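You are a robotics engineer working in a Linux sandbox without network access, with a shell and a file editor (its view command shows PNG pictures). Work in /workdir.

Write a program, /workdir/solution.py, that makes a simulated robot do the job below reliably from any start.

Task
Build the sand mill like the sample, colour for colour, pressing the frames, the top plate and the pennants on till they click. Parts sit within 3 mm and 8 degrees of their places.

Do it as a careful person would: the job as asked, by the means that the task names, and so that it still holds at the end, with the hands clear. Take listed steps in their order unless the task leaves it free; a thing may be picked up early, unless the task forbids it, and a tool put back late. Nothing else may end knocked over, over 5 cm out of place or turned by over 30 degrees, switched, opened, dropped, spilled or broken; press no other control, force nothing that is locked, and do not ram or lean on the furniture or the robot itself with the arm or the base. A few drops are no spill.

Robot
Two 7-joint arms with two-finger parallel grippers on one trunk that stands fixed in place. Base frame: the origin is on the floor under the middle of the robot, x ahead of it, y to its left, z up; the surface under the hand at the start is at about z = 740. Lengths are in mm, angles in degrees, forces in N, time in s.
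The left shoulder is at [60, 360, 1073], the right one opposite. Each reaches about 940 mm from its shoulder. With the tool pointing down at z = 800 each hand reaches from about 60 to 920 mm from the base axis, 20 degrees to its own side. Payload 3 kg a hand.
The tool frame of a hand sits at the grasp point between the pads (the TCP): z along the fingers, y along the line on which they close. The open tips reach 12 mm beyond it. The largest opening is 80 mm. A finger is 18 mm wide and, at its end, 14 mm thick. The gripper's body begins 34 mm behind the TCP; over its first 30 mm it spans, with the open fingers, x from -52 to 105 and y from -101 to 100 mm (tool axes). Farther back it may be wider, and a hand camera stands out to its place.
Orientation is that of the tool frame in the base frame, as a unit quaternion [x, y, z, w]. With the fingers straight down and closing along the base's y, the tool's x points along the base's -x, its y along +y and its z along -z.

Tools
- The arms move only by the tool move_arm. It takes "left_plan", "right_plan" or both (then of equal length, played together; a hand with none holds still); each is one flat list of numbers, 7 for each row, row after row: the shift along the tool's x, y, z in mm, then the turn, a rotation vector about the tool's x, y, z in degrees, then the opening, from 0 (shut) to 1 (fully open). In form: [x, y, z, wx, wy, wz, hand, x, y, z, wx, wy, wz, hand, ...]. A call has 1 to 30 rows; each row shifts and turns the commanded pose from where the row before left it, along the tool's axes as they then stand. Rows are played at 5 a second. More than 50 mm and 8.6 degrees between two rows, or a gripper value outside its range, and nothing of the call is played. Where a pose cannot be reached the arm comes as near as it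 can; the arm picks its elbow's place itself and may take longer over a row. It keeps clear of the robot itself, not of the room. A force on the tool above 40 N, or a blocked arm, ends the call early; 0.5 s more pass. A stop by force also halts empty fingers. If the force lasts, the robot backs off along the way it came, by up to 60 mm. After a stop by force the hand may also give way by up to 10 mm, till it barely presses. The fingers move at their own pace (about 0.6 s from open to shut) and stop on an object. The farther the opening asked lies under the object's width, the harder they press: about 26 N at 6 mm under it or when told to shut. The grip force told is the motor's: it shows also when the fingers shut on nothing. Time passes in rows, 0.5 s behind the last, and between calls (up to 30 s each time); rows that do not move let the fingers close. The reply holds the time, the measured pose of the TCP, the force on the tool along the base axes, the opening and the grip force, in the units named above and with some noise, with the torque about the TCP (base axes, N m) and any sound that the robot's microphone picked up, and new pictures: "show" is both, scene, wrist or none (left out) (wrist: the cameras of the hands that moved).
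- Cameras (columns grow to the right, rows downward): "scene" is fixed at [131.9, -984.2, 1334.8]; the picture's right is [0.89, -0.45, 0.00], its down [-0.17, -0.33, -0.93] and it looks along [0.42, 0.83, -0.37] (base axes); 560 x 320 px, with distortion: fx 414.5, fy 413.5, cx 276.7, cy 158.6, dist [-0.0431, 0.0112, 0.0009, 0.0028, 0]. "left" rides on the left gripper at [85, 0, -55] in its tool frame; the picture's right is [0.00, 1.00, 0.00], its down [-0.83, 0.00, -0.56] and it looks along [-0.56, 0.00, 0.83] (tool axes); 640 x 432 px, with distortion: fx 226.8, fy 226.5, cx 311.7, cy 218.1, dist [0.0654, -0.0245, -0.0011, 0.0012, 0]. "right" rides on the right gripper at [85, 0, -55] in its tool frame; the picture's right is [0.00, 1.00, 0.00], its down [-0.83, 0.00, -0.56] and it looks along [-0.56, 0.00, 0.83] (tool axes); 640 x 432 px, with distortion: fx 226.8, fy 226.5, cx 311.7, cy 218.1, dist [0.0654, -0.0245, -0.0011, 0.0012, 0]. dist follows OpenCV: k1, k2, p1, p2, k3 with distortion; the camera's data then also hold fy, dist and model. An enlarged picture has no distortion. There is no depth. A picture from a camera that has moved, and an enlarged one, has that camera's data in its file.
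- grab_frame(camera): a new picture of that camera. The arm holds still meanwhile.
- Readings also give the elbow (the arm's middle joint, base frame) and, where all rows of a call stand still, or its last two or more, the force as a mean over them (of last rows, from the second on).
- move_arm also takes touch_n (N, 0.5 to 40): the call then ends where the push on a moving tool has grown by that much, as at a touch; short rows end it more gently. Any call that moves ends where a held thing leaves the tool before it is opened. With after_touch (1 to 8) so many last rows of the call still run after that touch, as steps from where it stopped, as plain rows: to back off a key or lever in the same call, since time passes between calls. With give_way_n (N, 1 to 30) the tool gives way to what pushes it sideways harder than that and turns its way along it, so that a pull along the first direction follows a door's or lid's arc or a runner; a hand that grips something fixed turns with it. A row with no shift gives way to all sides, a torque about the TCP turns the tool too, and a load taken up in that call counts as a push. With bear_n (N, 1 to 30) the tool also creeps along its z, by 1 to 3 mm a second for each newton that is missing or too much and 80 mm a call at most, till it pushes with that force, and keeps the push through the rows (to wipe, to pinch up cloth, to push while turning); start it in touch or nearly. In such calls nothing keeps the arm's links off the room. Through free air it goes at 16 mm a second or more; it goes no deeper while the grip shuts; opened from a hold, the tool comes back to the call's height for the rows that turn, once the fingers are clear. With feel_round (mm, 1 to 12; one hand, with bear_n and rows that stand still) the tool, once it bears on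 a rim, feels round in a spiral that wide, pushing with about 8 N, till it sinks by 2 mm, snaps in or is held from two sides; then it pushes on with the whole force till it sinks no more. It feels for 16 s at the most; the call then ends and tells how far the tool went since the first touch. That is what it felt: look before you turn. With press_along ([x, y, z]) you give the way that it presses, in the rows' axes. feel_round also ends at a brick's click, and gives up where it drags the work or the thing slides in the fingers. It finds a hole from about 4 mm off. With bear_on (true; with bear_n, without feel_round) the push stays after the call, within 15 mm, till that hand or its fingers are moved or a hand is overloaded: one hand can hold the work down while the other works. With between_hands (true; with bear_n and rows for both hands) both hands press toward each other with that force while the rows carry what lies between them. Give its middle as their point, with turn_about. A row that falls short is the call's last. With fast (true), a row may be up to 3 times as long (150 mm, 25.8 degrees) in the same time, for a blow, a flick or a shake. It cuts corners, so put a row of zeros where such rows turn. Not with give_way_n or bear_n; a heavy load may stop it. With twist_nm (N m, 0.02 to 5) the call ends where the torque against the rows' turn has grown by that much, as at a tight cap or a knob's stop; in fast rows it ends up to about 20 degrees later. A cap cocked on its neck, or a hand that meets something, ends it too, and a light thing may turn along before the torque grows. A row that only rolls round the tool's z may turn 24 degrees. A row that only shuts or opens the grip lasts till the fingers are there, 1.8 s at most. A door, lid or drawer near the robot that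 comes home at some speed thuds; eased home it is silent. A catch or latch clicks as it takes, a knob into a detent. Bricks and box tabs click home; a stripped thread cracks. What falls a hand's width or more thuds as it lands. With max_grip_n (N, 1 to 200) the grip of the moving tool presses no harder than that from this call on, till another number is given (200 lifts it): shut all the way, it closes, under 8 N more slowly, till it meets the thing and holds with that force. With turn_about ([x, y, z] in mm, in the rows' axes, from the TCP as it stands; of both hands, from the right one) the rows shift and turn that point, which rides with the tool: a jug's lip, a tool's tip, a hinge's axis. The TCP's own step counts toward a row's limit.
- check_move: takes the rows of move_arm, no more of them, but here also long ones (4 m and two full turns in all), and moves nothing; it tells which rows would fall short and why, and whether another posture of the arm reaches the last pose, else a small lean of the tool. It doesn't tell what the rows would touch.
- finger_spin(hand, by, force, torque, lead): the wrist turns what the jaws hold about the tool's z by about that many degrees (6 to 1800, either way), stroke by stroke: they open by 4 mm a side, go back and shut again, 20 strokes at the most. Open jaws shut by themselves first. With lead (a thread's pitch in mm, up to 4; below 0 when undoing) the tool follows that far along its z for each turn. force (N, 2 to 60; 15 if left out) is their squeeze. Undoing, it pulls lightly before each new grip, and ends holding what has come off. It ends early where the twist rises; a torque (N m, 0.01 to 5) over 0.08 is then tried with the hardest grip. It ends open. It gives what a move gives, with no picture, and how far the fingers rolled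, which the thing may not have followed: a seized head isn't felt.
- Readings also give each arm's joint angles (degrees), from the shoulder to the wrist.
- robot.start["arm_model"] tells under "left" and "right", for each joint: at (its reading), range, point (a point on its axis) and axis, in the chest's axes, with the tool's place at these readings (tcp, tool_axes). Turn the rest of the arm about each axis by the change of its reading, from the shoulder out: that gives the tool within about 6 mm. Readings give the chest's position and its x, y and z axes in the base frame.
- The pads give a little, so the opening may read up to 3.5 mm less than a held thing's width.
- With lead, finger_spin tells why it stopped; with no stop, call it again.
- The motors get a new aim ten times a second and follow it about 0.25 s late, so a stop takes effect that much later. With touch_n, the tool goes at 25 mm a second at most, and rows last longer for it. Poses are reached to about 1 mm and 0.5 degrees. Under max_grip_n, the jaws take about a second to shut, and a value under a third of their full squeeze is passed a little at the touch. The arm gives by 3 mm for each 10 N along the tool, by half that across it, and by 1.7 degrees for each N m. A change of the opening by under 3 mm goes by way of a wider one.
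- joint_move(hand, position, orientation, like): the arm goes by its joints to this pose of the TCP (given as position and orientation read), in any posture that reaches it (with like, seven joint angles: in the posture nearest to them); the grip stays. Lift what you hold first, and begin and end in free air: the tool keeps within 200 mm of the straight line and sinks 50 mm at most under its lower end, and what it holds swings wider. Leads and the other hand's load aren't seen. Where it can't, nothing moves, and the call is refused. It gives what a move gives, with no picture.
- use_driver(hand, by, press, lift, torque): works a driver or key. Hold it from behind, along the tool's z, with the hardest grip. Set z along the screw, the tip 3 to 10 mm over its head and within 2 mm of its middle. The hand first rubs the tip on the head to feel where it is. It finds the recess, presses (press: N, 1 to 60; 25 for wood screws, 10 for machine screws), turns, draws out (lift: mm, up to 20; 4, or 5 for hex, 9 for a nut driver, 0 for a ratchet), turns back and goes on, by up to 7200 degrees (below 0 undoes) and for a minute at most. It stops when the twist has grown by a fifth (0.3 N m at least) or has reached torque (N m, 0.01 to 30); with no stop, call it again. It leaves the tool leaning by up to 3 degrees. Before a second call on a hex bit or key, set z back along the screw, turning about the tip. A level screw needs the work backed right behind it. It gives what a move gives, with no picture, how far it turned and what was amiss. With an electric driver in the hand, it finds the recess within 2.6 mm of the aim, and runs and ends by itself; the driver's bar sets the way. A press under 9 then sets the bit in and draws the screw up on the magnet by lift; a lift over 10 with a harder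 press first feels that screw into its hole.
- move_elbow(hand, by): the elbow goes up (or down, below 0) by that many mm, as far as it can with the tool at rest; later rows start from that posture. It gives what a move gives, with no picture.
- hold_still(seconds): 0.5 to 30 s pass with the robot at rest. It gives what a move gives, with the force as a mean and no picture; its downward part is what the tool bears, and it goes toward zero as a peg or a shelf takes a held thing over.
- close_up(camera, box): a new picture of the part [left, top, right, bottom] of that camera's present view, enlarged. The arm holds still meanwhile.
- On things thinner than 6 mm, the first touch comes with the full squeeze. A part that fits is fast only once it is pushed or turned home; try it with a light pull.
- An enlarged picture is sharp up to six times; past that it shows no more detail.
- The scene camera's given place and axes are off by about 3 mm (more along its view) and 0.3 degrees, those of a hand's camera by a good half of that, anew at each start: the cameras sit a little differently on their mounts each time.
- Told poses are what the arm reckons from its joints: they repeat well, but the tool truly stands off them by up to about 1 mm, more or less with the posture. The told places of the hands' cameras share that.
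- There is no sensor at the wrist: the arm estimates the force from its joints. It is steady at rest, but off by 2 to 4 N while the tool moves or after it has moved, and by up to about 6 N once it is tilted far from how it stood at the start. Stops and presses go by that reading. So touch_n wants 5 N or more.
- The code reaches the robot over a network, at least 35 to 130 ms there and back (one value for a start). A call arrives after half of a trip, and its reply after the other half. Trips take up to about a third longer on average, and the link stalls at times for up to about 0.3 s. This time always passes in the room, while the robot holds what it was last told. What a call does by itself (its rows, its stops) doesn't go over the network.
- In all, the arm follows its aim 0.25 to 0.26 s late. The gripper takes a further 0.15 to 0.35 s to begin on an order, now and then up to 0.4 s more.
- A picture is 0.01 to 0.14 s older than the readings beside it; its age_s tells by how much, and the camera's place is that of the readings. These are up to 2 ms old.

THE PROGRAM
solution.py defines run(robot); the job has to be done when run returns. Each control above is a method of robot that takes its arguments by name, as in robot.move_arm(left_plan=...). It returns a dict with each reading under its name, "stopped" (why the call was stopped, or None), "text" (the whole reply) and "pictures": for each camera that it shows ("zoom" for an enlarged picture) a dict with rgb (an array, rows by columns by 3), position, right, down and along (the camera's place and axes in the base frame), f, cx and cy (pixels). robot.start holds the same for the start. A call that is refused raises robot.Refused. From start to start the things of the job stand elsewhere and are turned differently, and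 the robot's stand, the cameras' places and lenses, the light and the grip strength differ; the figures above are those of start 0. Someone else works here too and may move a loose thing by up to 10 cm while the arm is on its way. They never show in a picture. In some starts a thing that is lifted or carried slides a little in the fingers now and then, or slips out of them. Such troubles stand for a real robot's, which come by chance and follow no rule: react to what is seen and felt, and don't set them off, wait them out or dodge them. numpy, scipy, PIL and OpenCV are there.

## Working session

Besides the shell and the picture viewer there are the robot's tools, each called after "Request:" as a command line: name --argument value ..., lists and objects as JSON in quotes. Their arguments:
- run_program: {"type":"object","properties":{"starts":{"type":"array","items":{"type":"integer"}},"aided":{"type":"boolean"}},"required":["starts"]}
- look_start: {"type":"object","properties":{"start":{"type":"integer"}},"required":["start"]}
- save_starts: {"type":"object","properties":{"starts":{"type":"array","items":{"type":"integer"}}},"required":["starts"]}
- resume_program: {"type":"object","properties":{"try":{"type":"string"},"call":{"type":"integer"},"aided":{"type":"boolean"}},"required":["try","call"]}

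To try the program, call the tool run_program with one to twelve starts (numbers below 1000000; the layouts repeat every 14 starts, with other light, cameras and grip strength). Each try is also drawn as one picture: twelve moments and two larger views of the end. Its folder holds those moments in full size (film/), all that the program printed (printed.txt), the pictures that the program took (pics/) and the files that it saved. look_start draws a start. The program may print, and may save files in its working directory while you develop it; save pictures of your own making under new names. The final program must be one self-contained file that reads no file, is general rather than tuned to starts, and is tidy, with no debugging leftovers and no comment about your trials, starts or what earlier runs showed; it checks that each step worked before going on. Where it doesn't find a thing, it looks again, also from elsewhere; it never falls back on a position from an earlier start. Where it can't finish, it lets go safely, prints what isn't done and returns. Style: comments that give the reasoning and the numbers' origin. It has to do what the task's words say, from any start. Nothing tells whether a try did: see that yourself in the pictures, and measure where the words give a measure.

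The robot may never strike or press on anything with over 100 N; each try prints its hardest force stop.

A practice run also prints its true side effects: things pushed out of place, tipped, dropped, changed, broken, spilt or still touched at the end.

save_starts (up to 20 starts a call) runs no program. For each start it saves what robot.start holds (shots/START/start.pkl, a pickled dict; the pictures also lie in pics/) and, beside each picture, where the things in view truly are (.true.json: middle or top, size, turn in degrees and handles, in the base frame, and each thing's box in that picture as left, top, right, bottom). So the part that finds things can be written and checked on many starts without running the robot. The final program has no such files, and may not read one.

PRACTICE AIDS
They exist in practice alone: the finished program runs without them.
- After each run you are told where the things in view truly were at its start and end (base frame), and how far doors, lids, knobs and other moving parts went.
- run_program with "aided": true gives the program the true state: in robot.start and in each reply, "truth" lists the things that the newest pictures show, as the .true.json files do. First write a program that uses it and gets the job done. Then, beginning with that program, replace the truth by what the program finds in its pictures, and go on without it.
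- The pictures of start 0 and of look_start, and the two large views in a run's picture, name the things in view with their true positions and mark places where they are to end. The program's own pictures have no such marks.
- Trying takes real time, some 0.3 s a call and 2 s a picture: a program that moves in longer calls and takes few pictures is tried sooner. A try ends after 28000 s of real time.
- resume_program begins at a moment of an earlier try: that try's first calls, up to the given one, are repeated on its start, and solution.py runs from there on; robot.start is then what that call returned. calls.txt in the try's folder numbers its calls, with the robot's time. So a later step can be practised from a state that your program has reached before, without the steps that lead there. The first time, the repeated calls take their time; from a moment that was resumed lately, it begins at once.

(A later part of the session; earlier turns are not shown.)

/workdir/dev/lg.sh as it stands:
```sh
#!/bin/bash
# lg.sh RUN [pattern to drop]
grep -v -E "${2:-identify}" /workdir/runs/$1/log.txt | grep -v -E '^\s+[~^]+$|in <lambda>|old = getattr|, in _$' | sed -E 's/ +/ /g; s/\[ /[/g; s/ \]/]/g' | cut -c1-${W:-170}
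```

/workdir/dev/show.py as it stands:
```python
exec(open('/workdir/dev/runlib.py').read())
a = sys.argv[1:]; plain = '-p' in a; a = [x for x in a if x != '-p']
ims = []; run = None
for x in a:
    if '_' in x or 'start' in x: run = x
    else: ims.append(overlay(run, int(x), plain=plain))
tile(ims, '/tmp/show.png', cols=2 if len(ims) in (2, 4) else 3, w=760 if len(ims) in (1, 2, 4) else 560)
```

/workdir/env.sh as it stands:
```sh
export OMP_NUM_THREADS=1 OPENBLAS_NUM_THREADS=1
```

```bash
cd /workdir && grep -E "red frame|pail" runs/013_start5/log.txt | sed -E 's/ +/ /g' | cut -c1-150; sed -n '/pail ASIDE/,/pail seat/p' runs/013_start5/log.txt | grep held; for s in 8; do echo "== $s"; W=190 dev/lg.sh 013_start$s 'identify|short at' | head -70; done
```

```text
[17s c17 p13] identify [55. 81. 15.] 35 -> red frame 0.77 [28.4 78.5 -1.4] y-2.6 t0.0 err[ 0.4 -2.6 -1.4] 2.3s
[17s c18 p14] identify [28. 79. 28.] 12 -> red frame 0.79 [27.9 78.9 -0.8] y-2.6 t0.0 err[-0.1 -2.2 -0.8] 1.5s
[17s c22 p18] identify [ 66. 155. 15.] 35 -> purple pail 0.65 [ 67. 157. -12.1] y42.1 t0.0 err[ 0.5 -4.3 -0.1] 0.5s
[17s c23 p19] identify [ 67. 157. 2.] 12 -> purple pail 0.55 [ 66.4 157.3 -12. ] y-22.2 t0.0 err[-0.2 -4. 0. ] 1.5s
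[88s c64 p35] MOVE purple pail ASIDE right cost 45.1 w5 s27 [ 26. 156. 25.] yaw90 pitch30 roll-0 -> [ 75. -109. 37.] yaw135 pitch30 roll0
[96s c66 p36] measure purple pail [ 65.8 160.2 -12. ] y-23.2 t0.0 moved[-0.6 2.9 -0.1] s0.57 err[-0.8 -1.1 -0. ]
[121s c84 p39] measure purple pail [ 83. -98.4 -0.2] y135.5 t0.0 moved[ 0.1 0.3 -0.6] s0.81 err[ 0.1 -0.8 -0.2]
[121s c85 p39] MOVE purple pail seat right cost 0.0 w32 s0 [ 83. -98. 26.] yaw165 pitch0 roll0 -> [44. 2. 29.] yaw165 pitch0 roll-0
[124s c87 p40] measure purple pail [ 83.4 -98. -0.2] y123.8 t0.0 moved[0.4 0.4 0. ] s0.72 err[ 0.5 -0.4 -0.2]
[147s c109 p44] MOVE red frame ASIDE right cost 11.2 w12 s0 [-2. 65. 47.] yaw87 pitch10 roll-0 -> [ -6. -96. 47.] yaw90 pitch10 roll0
[161s c111 p45] measure red frame [27.9 80.8 -1.2] y-2.7 t0.0 moved[ 0. 1.9 -0.4] s0.77 err[-0. -0.3 -1.2]
[178s c125 p48] measure red frame [ 23.2 -79.6 -0.8] y179.8 t0.0 moved[-0.3 0.1 -0.8] s0.77 err[-0.6 -0.6 -0.8]
[109s c76 p37]   held d [ 4.8 -1.9 -2.1] [ 3.9  6.1 -2.2] gap 3.5 s0.88 err[-0.9 -1.  -0.9]
[114s c78 p38]   held d [1.  1.6 0.7] [-3.   0.9  2.3] gap 3.2 s0.92 err[ 1.1 -1.8  0.3]
== 8
[0s c10 p10] foot [716.1 80.8 -0.1] y-90.3 t0.0 mounts [0.1 0.7 2.2] [-0.2 -0.5 -0.7]
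[13s c14 p11] foot [0.5 -2.9 2.3] y0.1 t4.4 mounts [0.1 0.7 2.2] [-0.2 -0.5 -0.7]
[77s c34 p28] sample blue yellow red pink green orange
[77s c38 p31] MOVE white pan ASIDE left cost 14.5 w50 s0 [30. -126. 19.] yaw91 pitch-9 roll-0 -> [31. -92. 17.] yaw-0 pitch-40 roll0
[84s c40 p32] measure white pan [29.2 -124.3 -1.2] y91.7 t27.9 moved[-0.8 -0.2 -0.7] s0.62 err[-1.6 -1. -1.1]
[91s c46 p33] held d [2.3 0.4 -1.1] [-4.3 0.8 -3.9] gap 49.4 s0.60 err[0.4 -2.5 1.3]
[95s c48 p34] held d [-3. -0.9 1.9] [4.4 -4.2 4.4] gap 49.4 s0.63 err[-1.5 -0.6 -0.5]
[101s c54 p35] measure white pan [22.6 -91.5 -0.1] y-179.7 t0.0 moved[-0.3 0.5 -0.7] s0.68 err[-2. -0.4 -0.1]
[101s c55 p35] MOVE white pan seat left cost 0.1 w50 s0 [23. -91. 18.] yaw0 pitch-0 roll0 -> [-20. 0. 23.] yaw-0 pitch-0 roll0
[105s c57 p36] measure white pan [23.7 -91.7 -0.5] y-179.7 t0.0 moved[1.1 -0.2 -0.4] s0.62 err[-0.9 -0.6 -0.5]
[111s c63 p37] held d [0.4 0.1 -0.] [-0.2 0.5 0.1] gap 49.2 s0.66 err[-0.9 0.5 -0.7]
[114s c65 p38] held d [0. 0. -0.1] [0. -0.1 -0.1] gap 49.2 s0.67 err[-0.6 0.2 -0.5]
[114s c66 p39] base teal foot [-0.4 1.6 -1.3] y0.3 t0.0 d [-0.4 1.6 -1.3] s0.79 err[-1.7 -0.3 -1.3]
[123s c77 p39] lower True off [-0.6 0.3 1.] F [0.5 -0.3 2.9] calls 11
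[131s c82 p40] STOP left None ['row 13 (row 13: joint 4 at its end (1 is at the shoulder); short by 12.0 mm and 2.0 degrees)'] [-242. -405. 71.] yaw82 pitch0 roll0 [-51.2 -57.5 94.2 173.8 90
[131s c82 p40] !! purple pail: out of reach
[134s c84 p40] STOP left None ['row 1 (row 1: joint 4 at its end (1 is at the shoulder); short by 9.0 mm and 0.0 degrees)'] [-242. -403. 78.] yaw82 pitch0 roll0 [-49.6 -68.8 94.7 173.9 92.3 
[135s c85 p40] STOP left None ['row 1 (row 1: joint 4 at its end (1 is at the shoulder); short by 39.0 mm and 7.0 degrees)'] [-242. -403. 78.] yaw82 pitch-0 roll-0 [-50.5 -63.8 93.3 173.6 89
[135s c85 p40] !! purple pail: out of reach
[137s c87 p40] STOP left None ['row 1 (row 1: joint 4 at its end (1 is at the shoulder); short by 8.0 mm and 0.0 degrees)'] [-242. -401. 85.] yaw82 pitch-0 roll-0 [-49.5 -71.9 93.3 173.6 91.
[137s c88 p40] MOVE blue frame seat left cost 18.3 w12 s-19 [51. 68. 33.] yaw-5 pitch20 roll-0 -> [9. -15. 56.] yaw90 pitch20 roll-0
[148s c90 p41] measure blue frame [73.4 115.4 -0.8] y85.1 t0.0 moved[1.7 0.6 -0.5] s0.78 err[0.5 -0.7 -0.8]
[159s c99 p42] held d [-0.7 0.2 0.4] [-0.2 -0.4 0.1] gap 11.8 s0.65 err[0.6 0.4 -0.5]
[164s c101 p43] held d [0.2 -0.1 -0.1] [0. 0.1 -0.1] gap 11.8 s0.76 err[-0.2 -0.2 -1.7]
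[164s c102 p44] base teal foot [0.8 1.7 -1.4] y0.9 t0.0 d [1.1 0.1 -0.2] s0.67 err[-0.5 -0.2 -1.4]
[170s c109 p44] heard snap
[170s c109 p44] lower True off [-0. 0.5 0.2] F [-2.9 -1.2 5.1] calls 7
[173s c113 p44] MOVE yellow wheel seat left cost 0.3 w76 s0 [-228. 2. 21.] yaw90 pitch-0 roll-0 -> [-19. 1. 55.] yaw91 pitch0 roll-0
[178s c115 p45] measure yellow wheel [-227.3 2.4 17.5] y-179.7 t1.8 moved[0.5 0.6 -0.5] s0.78 err[0.4 -0.6 -0.5]
[185s c121 p46] held d [-0.2 0.1 0.] [0.8 0. -0.1] gap 75.1 s0.77 err[0.1 -0.7 -1.2]
[188s c123 p47] held d [0. -0. 0.2] [-0.1 -0. 0.] gap 75.1 s0.77 err[0.4 -0.9 -0.4]
[188s c124 p48] base blue frame [-19.3 1.2 23.2] y0.9 t0.0 d [-0.1 -0.1 0.6] s0.84 err[0.4 -0.5 -0.8]
[200s c138 p48] lower True off [0.5 -0.3 0.] F [-1.7 -0.3 6.7] calls 14
[203s c143 p49] MOVE red frame seat left cost 2.2 w70 s0 [-136. 81. 45.] yaw71 pitch-10 roll0 -> [-19. 2. 122.] yaw91 pitch-10 roll-0
[208s c145 p50] measure red frame [-134.9 79.5 -0.8] y161.1 t0.0 moved[1.4 -0.7 0.9] s0.80 err[0. -0.8 -0.8]
[214s c151 p51] held d [-1.1 -0. 0.6] [0.2 0.1 -0.3] gap 69.6 s0.79 err[-0.3 -0.8 -0.5]
[217s c153 p52] held d [-0. -0. 0.1] [0. 0. 0.] gap 69.6 s0.79 err[0.4 -0.6 -1.2]
[217s c154 p53] base blue frame [-19.3 1.2 23.3] y1.0 t0.0 d [0. -0.1 0.1] s0.78 err[0.4 -0.6 -0.7]
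[223s c161 p53] heard snap, pop
[226s c165 p53] lower False off [0.3 0.6 -0.2] F [-5. 1.1 16.] calls 11
[228s c168 p54] held d [0. 0. -0.] [-0. -0.1 0.] gap 69.6 s0.77 err[0.1 -0.7 -1.]
[228s c169 p55] base blue frame [-19.3 1.2 23.3] y1.0 t0.0 d [0. 0. 0.] s0.07 err[-0.6 -0.6 -40.7]
[237s c180 p55] lower False off [0.5 0.5 -0.2] F [-4.4 1.4 16.7] calls 11
[240s c183 p56] held d [0. -0. 0.] [0. 0. 0.] gap 69.6 s0.77 err[-0.3 -0.6 -0.4]
[240s c184 p57] base blue frame [-19.3 1.2 23.3] y1.0 t0.0 d [0. 0. 0.] s0.07 err[-0.6 -0.6 -40.7]
[252s c197 p57] lower False off [-0.2 1.2 -0.2] F [-2.7 0.7 17.4] calls 13
[255s c200 p58] held d [-0.1 -0. -0.] [0. -0.1 0.] gap 69.6 s0.77 err[-0.1 -0.3 -1.]
[255s c201 p59] base blue frame [-19.3 1.2 23.3] y1.0 t0.0 d [0. 0. 0.] s0.07 err[0.4 -0.6 -40.7]
[262s c207 p59] lower False off [1.2 0.4 5.8] F [-0.7 -0.7 7.8] calls 6
[263s c208 p59] !! red frame: it would not go home
[271s c212 p60] held d [-0.2 -0.1 -0.2] [0.2 -0.2 0.2] gap 69.6 s0.75 err[0.3 0.2 -0.8]
[272s c213 p60] STOP left stopped in row 3 (left hand): the force on the tool passed its limit at 40 N (the readings are from after the stop); the commanded pose is now the measured one [] [
[274s c215 p61] held d [1.4 -0.2 -5.8] [0.3 0. -0.] gap 69.8 s0.67 err[0.5 -0.4 -0.8]
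[276s c216 p61] STOP left stopped in row 3 (left hand): the force on the tool passed its limit at 40 N (the readings are from after the stop); the commanded pose is now the measured one [] [
[281s c218 p62] held d [0. 0.1 -0.9] [-0.1 -0.3 -0.] gap 69.8 s0.76 err[0.3 -0.5 -1.1]
[282s c219 p62] STOP left stopped in row 3 (left hand): the force on the tool passed its limit at 42 N (the readings are from after the stop); the commanded pose is now the measured one [] [
[288s c221 p63] held d [-0. 0.3 -0.9] [-0.4 -0.2 -0.1] gap 69.8 s0.70 err[0.4 0. -0.5]
[289s c222 p63] STOP left stopped in row 3 (left hand): the force on the tool passed its limit at 40 N (the readings are from after the stop); the commanded pose is now the measured one [] [
[291s c224 p64] held d [1.1 -0. -1.1] [0.1 2.4 0.4] gap 69.8 s0.66 err[0.3 -0.3 -1.]
[293s c225 p64] STOP left stopped in row 3 (left hand): the force on the tool passed its limit at 49 N (the readings are from after the stop); the commanded pose is now the measured one [] [
[297s c227 p65] held d [1.2 0.1 -12.5] [-0.1 10.1 -0.3] gap 69.6 s0.67 err[0.2 -0.1 -1.]
[299s c228 p65] STOP left stopped in row 6 (left hand): the force on the tool passed its limit at 59 N (the readings are from after the stop); the commanded pose is now the measured one [] [
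[303s c230 p66] held d [0.9 -0. 0.3] [-0. 1.3 0.1] gap 69.6 s0.36 err[0.7 1.1 -1.]
[306s c232 p66] STOP left stopped in row 4 (left hand): the force on the tool passed its limit at 41 N (the readings are from after the stop); the commanded pose is now the measured one [] [
[311s c234 p66] STOP left None ['row 7 (row 7: joint 3, 6 at its end (1 is at the shoulder); short by 11.0 mm and 7.0 degrees)'] [143. -108. 70.] yaw96 pitch37 roll-3 [-120.7 -60.1 163.4 68.
[312s c235 p66] STOP left None ['row 2 (row 2: joint 3, 5, 6 at its end (1 is at the shoulder); short by 41.0 mm and 9.0 degrees)'] [102. -112. 70.] yaw93 pitch30 roll-1 [-126.1 -55.5 164.7 
[313s c236 p66] STOP left None ['row 1 (row 1: joint 3, 5, 6 at its end (1 is at the shoulder); short by 21.0 mm and 3.0 degrees)'] [80. -113. 69.] yaw93 pitch30 roll-1 [-126.9 -52.7 164.6 7
[314s c237 p66] STOP left None ['row 1 (row 1: joint 3, 5, 6 at its end (1 is at the shoulder); short by 27.0 mm and 5.0 degrees)'] [76. -112. 69.] yaw93 pitch30 roll-1 [-127.1 -52.3 164.6 7
[315s c238 p66] STOP left None ['row 1 (row 1: joint 3, 5, 6 at its end (1 is at the shoulder); short by 11.0 mm and 7.0 degrees)'] [75. -112. 69.] yaw94 pitch29 roll-1 [-127.6 -52.5 164.8 7
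[316s c239 p66] STOP left None ['row 2 (row 2: joint 3, 5, 6 at its end (1 is at the shoulder); short by 30.0 mm and 6.0 degrees)'] [77. -113. 74.] yaw93 pitch29 roll-0 [-127.4 -52.6 164.8 7
```

```bash
cd /workdir && . ./env.sh; W=170 dev/lg.sh 013_start10 'identify|short at|held|measure|STOP left None|STOP right None' | head -42; python3 dev/show.py -p 013_start8 53 55 57 59
```

```text
[0s c10 p10] foot [713.9 28.8 -0.4] y-90.1 t0.1 mounts [-1.9 0.4 1.9] [2.3 -0.4 -1.7]
[14s c14 p11] foot [-0.2 2. -0.2] y-1.2 t0.0 mounts [-1.9 0.4 1.9] [2.3 -0.4 -1.7]
[48s c33 p27] sample blue yellow red pink green orange
[48s c36 p29] MOVE white pan seat left cost 3.6 w50 s0 [26. -86. 18.] yaw89 pitch0 roll-0 -> [-20. 0. 23.] yaw-0 pitch-0 roll0
[64s c47 p33] base teal foot [-0.6 -0.8 -1.2] y1.0 t0.0 d [-0.6 -0.8 -1.2] s0.80 err[-0.6 0.1 -1.2]
[78s c60 p33] lower True off [0.5 1.2 0.8] F [-1.3 1.9 5.9] calls 13
[81s c65 p34] MOVE purple pail seat left cost 0.0 w32 s0 [117. -142. 15.] yaw15 pitch0 roll-0 -> [43. -0. 29.] yaw15 pitch0 roll0
[94s c76 p38] base teal foot [-0.8 -0.7 -1.] y0.9 t0.0 d [-0.2 0.1 0.1] s0.83 err[-1.8 0.2 -1.]
[99s c82 p38] lower True off [-0.3 -0. 1.2] F [0.1 0.9 5.5] calls 6
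[103s c87 p39] MOVE red pennant ASIDE left cost 17.1 w2 s0 [76. 62. 54.] yaw54 pitch20 roll-0 -> [95. -99. 54.] yaw90 pitch20 roll0
[130s c104 p43] MOVE blue frame seat left cost 1.1 w70 s0 [-94. 98. 46.] yaw122 pitch10 roll0 -> [-21. -2. 69.] yaw91 pitch10 roll-0
[145s c115 p47] base teal foot [-1.3 -0.2 -0.7] y1.4 t0.0 d [-0.5 0.5 0.4] s0.79 err[-2.3 0.7 -0.7]
[150s c121 p47] heard snap
[150s c121 p47] lower True off [0.2 -0.2 0.1] F [0.3 -0.4 5.9] calls 6
[154s c125 p47] MOVE yellow wheel seat left cost 0.4 w76 s0 [-264. -33. 20.] yaw83 pitch0 roll-4 -> [-21. -1. 56.] yaw91 pitch0 roll-0
[169s c136 p51] base blue frame [-20.8 -0.8 23.3] y-178.5 t0.0 d [0.5 -0.1 -0.1] s0.89 err[0.2 -0.4 -0.7]
[180s c149 p51] lower True off [0.8 0.2 0.1] F [-0.7 0. 2.8] calls 13
[184s c154 p52] MOVE red frame seat left cost 12.7 w12 s0 [6. 78. 47.] yaw-0 pitch20 roll-0 -> [9. -16. 123.] yaw91 pitch20 roll-0
[204s c165 p56] base blue frame [-20.8 -0.2 23.3] y-178.5 t0.0 d [-0. 0.6 -0.] s0.89 err[0.2 0.2 -0.7]
[210s c172 p56] heard snap, pop
[213s c176 p56] lower False off [0.5 0.1 -0.3] F [-0.2 0.5 15.7] calls 11
[216s c180 p58] base blue frame [-20.8 -0.2 23.3] y-178.5 t0.0 d [0. 0. 0.] s0.06 err[-0.8 0.2 -42.7]
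[225s c191 p58] lower False off [0.4 0.2 -0.2] F [-3. 1.9 15.3] calls 11
[228s c195 p60] base blue frame [-20.8 -0.2 23.3] y-178.5 t0.0 d [0. 0. 0.] s0.08 err[0.2 -0.8 -42.7]
[238s c207 p60] lower False off [0.1 0.6 -0.4] F [0.4 1.3 14.8] calls 12
[241s c211 p62] base blue frame [-20.8 -0.2 23.3] y-178.5 t0.0 d [0. 0. 0.] s0.06 err[-0.8 0.2 -42.7]
[248s c217 p62] lower False off [1.4 -0.3 5.7] F [0.1 1.2 9.7] calls 6
[250s c218 p62] !! red frame: it would not go home
[290s c247 p70] MOVE red frame seat left cost 11.4 w70 s0 [23. -97. 28.] yaw89 pitch39 roll0 -> [-21. -3. 119.] yaw-88 pitch-70 roll-0
[320s c258 p74] base blue frame [-20.8 -0.2 23.3] y-178.5 t0.0 d [0. 0. 0.] s0.04 err[-0.8 2.2 -39.7]
[329s c268 p74] lower False off [0.6 -0.2 0.7] F [-2.5 1.5 16.4] calls 10
[331s c272 p76] base blue frame [-20.8 -0.2 23.3] y-178.5 t0.0 d [0. 0. 0.] s0.11 err[0.2 1.2 -40.7]
[340s c282 p76] lower False off [0.1 -0.2 0.3] F [-1.8 3.8 15.7] calls 10
[342s c286 p78] base blue frame [-20.8 -0.2 23.3] y-178.5 t0.0 d [0. 0. 0.] s0.04 err[-0.8 1.2 -40.7]
[350s c292 p78] lower False off [1.1 0.1 6.6] F [0.9 0.3 9.7] calls 6
[352s c296 p80] base blue frame [-20.8 -0.2 23.3] y-178.5 t0.0 d [0. 0. 0.] s0.04 err[-0.8 1.2 -39.7]
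[359s c302 p80] lower False off [1.8 -0.2 6.4] F [2.2 -0.5 11.5] calls 6
[360s c303 p80] !! red frame: it would not go home
[444s c343 p91] CRASH Traceback (most recent call last):
 File "solution.py", line 2038, in run
 try: _run(robot)
 File "solution.py", line 1963, in run
```

View /tmp/show.png

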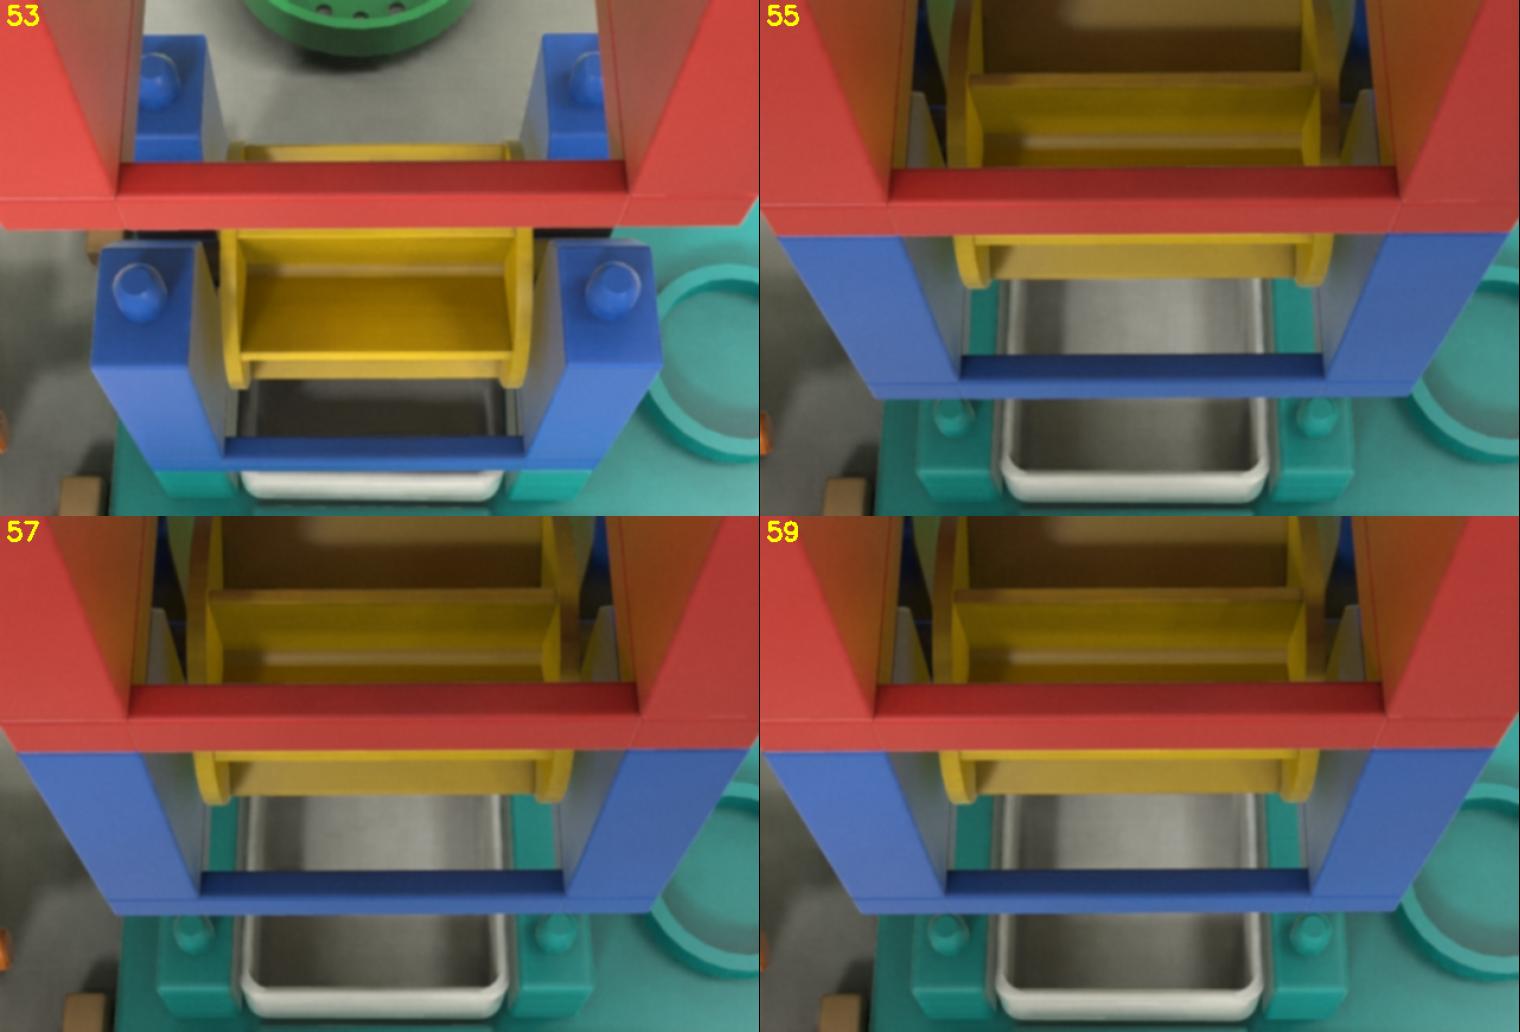

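```bash
cd /workdir && for r in 011_start2 012_start2; do echo == $r; grep -E "MOVE.*(frame|plate|pennant)|heard|lower (False|True).*" runs/$r/log.txt | sed -E 's/ +/ /g' | awk '/MOVE/{m=1} {if(m)print} /lower True/{m=0}' | cut -c1-140; done; sed -n '155,172p' runs/013_start8/calls.txt | cut -c1-200; grep -n "heard" runs/00[789]*/printed.txt | cut -c1-220 | head -20
```

```text
== 011_start2
[410s c340 p84] MOVE blue frame seat left cost 6.8 w48 [-114. 103. 46.] yaw121 pitch20 roll-0 -> [-52. 1. 69.] yaw0 pitch20 roll-0
[432s c356 p87] heard snap
[432s c356 p87] lower True off [0.4 0.1 0.8] F [-1. -3.1 5.4] calls 6
== 012_start2
[125s c93 p40] MOVE blue frame seat left cost 6.8 w48 [-112. 103. 46.] yaw120 pitch20 roll-0 -> [-51. -0. 69.] yaw-0 pitch20 roll-0
[148s c110 p44] heard snap
[148s c110 p44] lower True off [0.1 0.1 0.9] F [-3.8 -2.1 6.5] calls 6
[184s c145 p49] MOVE red frame seat left cost 6.5 w70 [-19. 95. 37.] yaw-90 pitch-30 roll0 -> [-21. -2. 112.] yaw-90 pitch-30 roll-0
[211s c162 p53] heard snap
[211s c162 p53] lower True off [-0.1 0. 0.5] F [-4.8 0. 3.2] calls 6
[250s c197 p58] MOVE green frame seat left cost 0.6 w70 [-240. 75. 46.] yaw-31 pitch-0 roll0 -> [-21. 0. 174.] yaw-90 pitch-0 roll-0
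[273s c215 p62] heard snap
[273s c215 p62] lower True off [-0.2 0.3 0.5] F [-2.6 1.1 6.1] calls 7
[309s c249 p67] MOVE white top plate seat left cost 6.4 w48 [-95. -85. 12.] yaw-0 pitch0 roll-0 -> [-31. 1. 192.] yaw-0 pitch-0 roll-0
[330s c266 p71] heard snap
[330s c266 p71] lower True off [ 0.2 -0.3 0.9] F [-2.3 0.3 5.1] calls 6
[468s c357 p96] MOVE red pennant seat right cost 0.1 w4 [228. -97. 30.] yaw162 pitch-0 roll-0 -> [ 23. 1. 219.] yaw165 pitch0 roll-0
[489s c372 p100] heard pop
[494s c374 p100] heard pop
[497s c377 p100] heard pop
[497s c377 p100] lower False off [-1.4 0.9 3.4] F [-2.3 1.2 11.8] calls 9
[501s c383 p102] heard snap, snap
[505s c386 p102] heard pop
[510s c390 p102] lower False off [-0.7 0.3 2.8] F [-1.8 -1. 7.6] calls 9
[517s c399 p104] heard snap
[517s c399 p104] lower True off [-0.1 -0.2 2.7] F [-0.6 0.3 2.5] calls 5
155 218.5 s move_arm
156 219.3 s move_arm
157 220.0 s move_arm
158 220.8 s move_arm
159 221.6 s move_arm
160 222.3 s move_arm
161 223.1 s move_arm
162 223.8 s move_arm
163 224.6 s move_arm
164 225.3 s move_arm
165 226.1 s move_arm
166 227.3 s move_arm
167 228.4 s move_arm
168 228.4 s close_up
169 228.6 s close_up
170 229.9 s move_arm
171 230.6 s move_arm
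172 231.4 s move_arm
runs/008_start2/printed.txt:95:d6 t 117.3 p [ 24.2   1.  167.3] F [-3.3, 0.3, 2.8] tq [-0.23, -0.44, 0.29] gap 3.2 30.1 None {"right joints allow a turn about the tool's z of": [10.0, -350.0], 'heard': 'snap'}
runs/009_start11/printed.txt:15:d-2 t 17.6 p [-20.7   0.4  62.1] F [-1.4, 2.6, 1.1] tq [-0.03, 0.0, -0.07] gap 69.8 42.7 None {'heard': 'snap'}
```

```bash
cd /workdir && ls && wc -l src/*.py && cat src/e_arm.py
```

```text
build.sh
dev
env.sh
pics
runs
shots
solution.py
src
start0
  231 src/a_geometry.py
  141 src/b_parts.py
  223 src/c_vision.py
  169 src/d_find.py
  240 src/e_arm.py
  268 src/f_plan.py
  265 src/g_bench.py
  427 src/h_job.py
 1964 total


# ----------------------------------------------------------------------------------------------
# The arms
# ----------------------------------------------------------------------------------------------

CAMERA = pose(np.array([(0, 1, 0), (-0.8271, 0, -0.5621), (-0.5621, 0, 0.8271)]).T, (85, 0, -55))
WIDEST = 80
FINGER = Shape([prism([(4, -40), (27, -40), (26, -20), (15, -3), (14, 12), (0, 12), (0, -4), (4, -5)],
                      -10, 10, axis=0)])
PALM = Shape([block((-20, 21), (-101, 101), (-60, -33.5))], spacing=20)
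# The left gripper in its tool frame, as measured with the other hand's camera: palm, the box behind
# it, camera, camera rod, knob, cable and wrist.  The right gripper is its mirror image.
BODY = [np.array([[(18, -102, z), (middle, 0, z), (end, y, z), (-end, y, z), (-middle, 0, z), (-18, -102, z)]
                  for z, middle, end, y in ((-100, 31, 27, 97), (-34, 19, 18, 100))]),
        block((-52, -20), (-16, 16), (-83, -43)), apply(CAMERA, block((-13, 13), (-13, 13), (-24, 0))),
        prism([(-102, 28), (-92, 28), (-69, 84), (-80, 84)], -5, 5, axis=1),
        block((-35, 35), (0, 89), (-143, -102)), block((-6, 6), (-104, 0), (-126, -82)),
        lathe([(45, -165), (45, -95)], sides=12)]
BODY_POINTS = surface_points(triangles_of(BODY), 8)


class Trouble(Exception):
    """A step did not go as planned."""


def hand_pose(position, yaw, lean=0):
    """Fingers down, the camera looking towards `yaw`; a lean points the fingers that way, too."""
    return shift(position) @ turn(Z, yaw) @ turn(Y, 180 - lean)


def raised(T, height):
    return shift(0, 0, height) @ T


def between(A, B, step, degrees):
    """Poses from after A up to B, at most so far apart."""
    count = int(max(norm(B[:3, 3] - A[:3, 3]) / step, norm(turn_between(A, B)) / degrees)) + 1
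    return [blend(A, B, (k + 1) / count) for k in range(count)]


def plan_rows(poses, gap):
    return [float(number) for A, B in zip(poses, poses[1:])
            for number in (*(inv(A) @ B)[:3, 3], *turn_between(A, B), min(1, gap / WIDEST))]


class PadEdges:
    """Those edges of the black pads that the hand's camera sees, in the form that `fit` takes."""

    def __init__(self, gap):
        lines = np.array([[(9, 9.45, -2.7), (9, 9.45, 9.1)], [(9, 3, 10.6), (9, 8.7, 10.6)],
                          [(-9, 2, -4.2), (-9, 5.5, -4.2)]]) + (0, gap / 2, 0)
        lines = np.vstack([lines, lines * (1, -1, 1)])
        self.edge = np.vstack([np.linspace(a, b, 20) for a, b in lines])
        self.tangent = np.repeat(unit(lines[:, 1] - lines[:, 0]), 20, axis=0)
        self.length, self.centre = np.ones(len(self.edge)), np.zeros(3)

    def edges_seen(self, eye):
        return np.arange(len(self.edge)), True


class Arm:
    """One arm with its gripper and camera.  All poses are in the work frame."""

    def __init__(self, robot, side, work):
        self.robot, self.side, self.work = robot, side, work
        self.reading = dict(robot.start)
        self.lens = robot.start['pictures'][side]
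        self.mount, self.gains = CAMERA, np.ones(3)
        self.mirror = 1 if side == 'left' else -1
        self.body = BODY_POINTS * (1, self.mirror, 1)
        self.aim, self.opening = self.tool, WIDEST   # what the arm was last told
        self.clicks = 0                              # joints heard to snap shut, less those heard to pop open
        model = robot.start['arm_model'][side]
        self.shoulder_in_base = np.add(robot.start['chest position'], model['point'][1])
        # The arms mirror each other, so their last joints count in opposite senses.
        self.sense = -np.sign(np.dot(model['axis'][6], model['tool_axes'][2]))
        self.twist_range = sorted(self.sense * np.array(model['range'][6]))

    def read(self, name):
        return np.array(self.reading[f'{self.side}_{name}'], float)

    @property
    def tool(self):
        rotation = Rotation.from_quat(self.read('orientation')).as_matrix()
        return inv(self.work) @ pose(rotation, self.read('position'))

    @property
    def gap(self):
        return float(self.read('finger_gap'))

    @property
    def shoulder(self):
        return apply(inv(self.work), self.shoulder_in_base)

    @property
    def rest(self):
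        """A pose close before the shoulder, where the hand is out of the other arm's way."""
        return inv(self.work) @ hand_pose(self.shoulder_in_base * (1, 0.95, 1) + (210, 0, 7), 0)

    # Reach

    def inward(self, positions, axes):
        """The wrist sits 88 mm to one side of the tool's axis: the side towards the shoulder."""
        back = unit((self.shoulder - positions + 207 * axes) * (1, 1, 0))
        return unit(back - axes * np.sum(back * axes, axis=-1, keepdims=True))

    def twist(self, tools):
        """About the last joint's angle in these poses, anticlockwise as seen from above."""
        inward = self.inward(tools[..., :3, 3], tools[..., :3, 2])
        x, y = (np.sum(tools[..., :3, k] * inward, axis=-1) for k in (0, 1))
        middle = np.mean(self.twist_range)
        return middle + wrap(np.degrees(np.arctan2(y, x)) - middle)

    def posture(self, tools):
        """How awkward each pose is (infinite if out of reach), and points along wrist and forearm.

        By the arm model, the wrist is 207 mm behind the TCP, the forearm 393 and the upper arm 327 long.
        """
        axes = tools[:, :3, 2]
        inward = self.inward(tools[:, :3, 3], axes)
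        flange = tools[:, :3, 3] - 207 * axes
        wrist = flange + 88 * inward
        span, outward = norm(wrist - self.shoulder), unit(wrist - self.shoulder)
        cosine = np.clip((span ** 2 + 393 ** 2 - 327 ** 2) / (2 * span * 393), -1, 1)[:, None]
        forearm = outward * cosine - unit(Z - outward * outward[:, 2:]) * np.sqrt(1 - cosine ** 2)
        bent_back = np.degrees(np.arcsin(np.sum(forearm * inward, axis=1)))
        spare = np.ptp(self.twist_range) / 2 - np.abs(self.twist(tools) - np.mean(self.twist_range))
        cost = 4 * ramp(span, 680, 712) ** 2 + 2 * ramp(spare, 35, 8) + ramp(spare, 160, 0) / 2
        cost[(span > 712) | (spare < 8) | (bent_back > 15)] = np.inf
        bulge = 70 * self.mirror * np.cross(inward, axes)        # the forearm holds the wrist from one side
        return cost, np.stack([flange, wrist - 200 * forearm]
                              + [wrist - k * forearm + side for k in (0, 90) for side in (0, bulge)], 1)

    def way(self, A, B):
        """Poses from after A to B on a straight line, turning the way that the last joint allows."""
        twists = self.twist(A), self.twist(B)
        count = int(max(abs(twists[1] - twists[0]), angle(A[:3, 2], B[:3, 2])) / 40) + 1
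        poses = []
        for share in np.arange(1, count) / count:
            position, axis = ((A + share * (B - A))[:3, k] for k in (3, 2))
            axis = unit(axis)
            x = apply(turn(axis, -np.interp(share, (0, 1), twists)), self.inward(position, axis))
            poses.append(pose(np.c_[x, np.cross(axis, x), axis], position))
        return poses + [B]

    def short_at(self, poses):
        """Asks the robot about a run of poses; gives the index of the first that it cannot reach."""
        rows = plan_rows([self.aim] + poses[:30], self.opening)
        try:
            text = self.robot.check_move(**{f'{self.side}_plan': rows})['text']
        except self.robot.Refused:
            return None
        short = re.search(r'fall short: row (\d+)', text)
        return int(short[1]) - 1 if short else None

    # Moving

    def take(self, reply):
        self.reading.update(reply)
        heard = str(reply.get('heard'))
        self.clicks += heard.count('snap') - heard.count('pop')

    def play(self, poses, **options):
        """Moves through the poses, one to a row.  Gives the reason if it ended early."""
        for k in range(0, len(poses), 30):
            rows = plan_rows([self.aim] + poses[k:k + 30], self.opening)
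            reply = self.robot.move_arm(**{f'{self.side}_plan': rows}, **options)
            self.take(reply)
            if reply['stopped'] or 'out of reach' in reply['text']:
                self.aim = self.tool
                return reply['stopped'] or 'out of reach'
            self.aim = poses[k:k + 30][-1]
        return None

    def go(self, *poses, step=40, **options):
        """Moves through free air, easing into the last pose."""
        rows = [T for A, B in zip((self.aim, *poses), poses) if not np.allclose(A, B, atol=1e-3)
                for T in between(A, B, step, 8)] or [self.aim]
        rows[-1:] = between(([self.aim] + rows)[-2], rows[-1], 20, 4)
        ended = self.play(rows, **options)
        if ended:
            raise Trouble(ended)
        self.aim = self.tool                         # so that small errors do not add up

    def nudge(self, *vector):
        """Shifts the aim while in touch with something; the arm then acts as a spring."""
        ended = self.play([shift(*vector) @ self.aim])
        if ended:
            raise Trouble(ended)

    def open_to(self, gap):
        self.opening = min(gap, WIDEST)
        ended = self.play([self.aim] * 2)
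        if ended:
            raise Trouble(ended)

    def wait(self, seconds):
        self.take(self.robot.hold_still(seconds=seconds))

    # Looking

    def look(self, points):
        """An enlarged picture of the part of the camera's view in which these points lie."""
        tool = self.tool
        seen = apply(inv(tool @ self.mount), points)
        flat = np.clip(seen[:, :2] / np.maximum(seen[:, 2:], 10), -1.4, 1.4)
        k1, k2 = self.lens.get('dist', (0, 0))[:2]
        flat *= np.polyval((k2, k1, 1), norm(flat) ** 2)[:, None]
        pixels = flat * self.lens['f'] + (self.lens['cx'], self.lens['cy'])
        size = np.array(self.lens['rgb'].shape[1::-1])
        half = np.clip(np.ptp(pixels, axis=0), size / 6, size) / 2     # sharp up to six times
        middle = np.clip((pixels.min(axis=0) + pixels.max(axis=0)) / 2, half, size - half)
        box = [int(v) for v in (*(middle - half), *(middle + half))]
        reply = self.robot.close_up(camera=self.side, box=box)
        self.take(reply)
        hand = [(FINGER, tool @ turn(Z, a) @ shift(0, self.gap / 2, 0)) for a in (0, 180)]
        return View(reply['pictures']['zoom'], tool @ self.mount, self.gains, hand + [(PALM, tool)])

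    def look_at(self, shape, T, margin):
        corners = apply(T, shape.hull)
        return self.look(np.vstack([corners + margin * s * axis for s in SIDES for axis in (X, Y, Z)]))

    def calibrate(self):
        """The camera sits up to 3 mm off its stated place; the pads in its picture tell by how much."""
        pads, tool = PadEdges(self.gap), self.tool
        view = self.look(apply(tool, np.vstack([pads.edge * 1.15 + 6 * s * Z for s in SIDES])))
        view.hand = []
        seen = fit(view, pads, ('black',), tool, (), (3, 3, 3, 0.001, 0.001, 0.001),
                   (6, 5, 3, 2, 1.2, 0.8, 0.5))
        error = (inv(tool) @ seen)[:3, 3]
        if support(view, pads, ('black',), seen) > 0.5:
            self.mount = shift(-error) @ self.mount

    def balance(self, view):
        """Takes out the camera's colour cast by the grey of the board."""
        board = view.rgb[view.outline([(BOARDS, pose())]) > 0]
        if len(board) > 5000:
            grey = np.median(board, axis=0) / BOARD_GREY
            self.gains = np.clip(self.gains * grey.mean() / grey, 0.75, 1.3)
```

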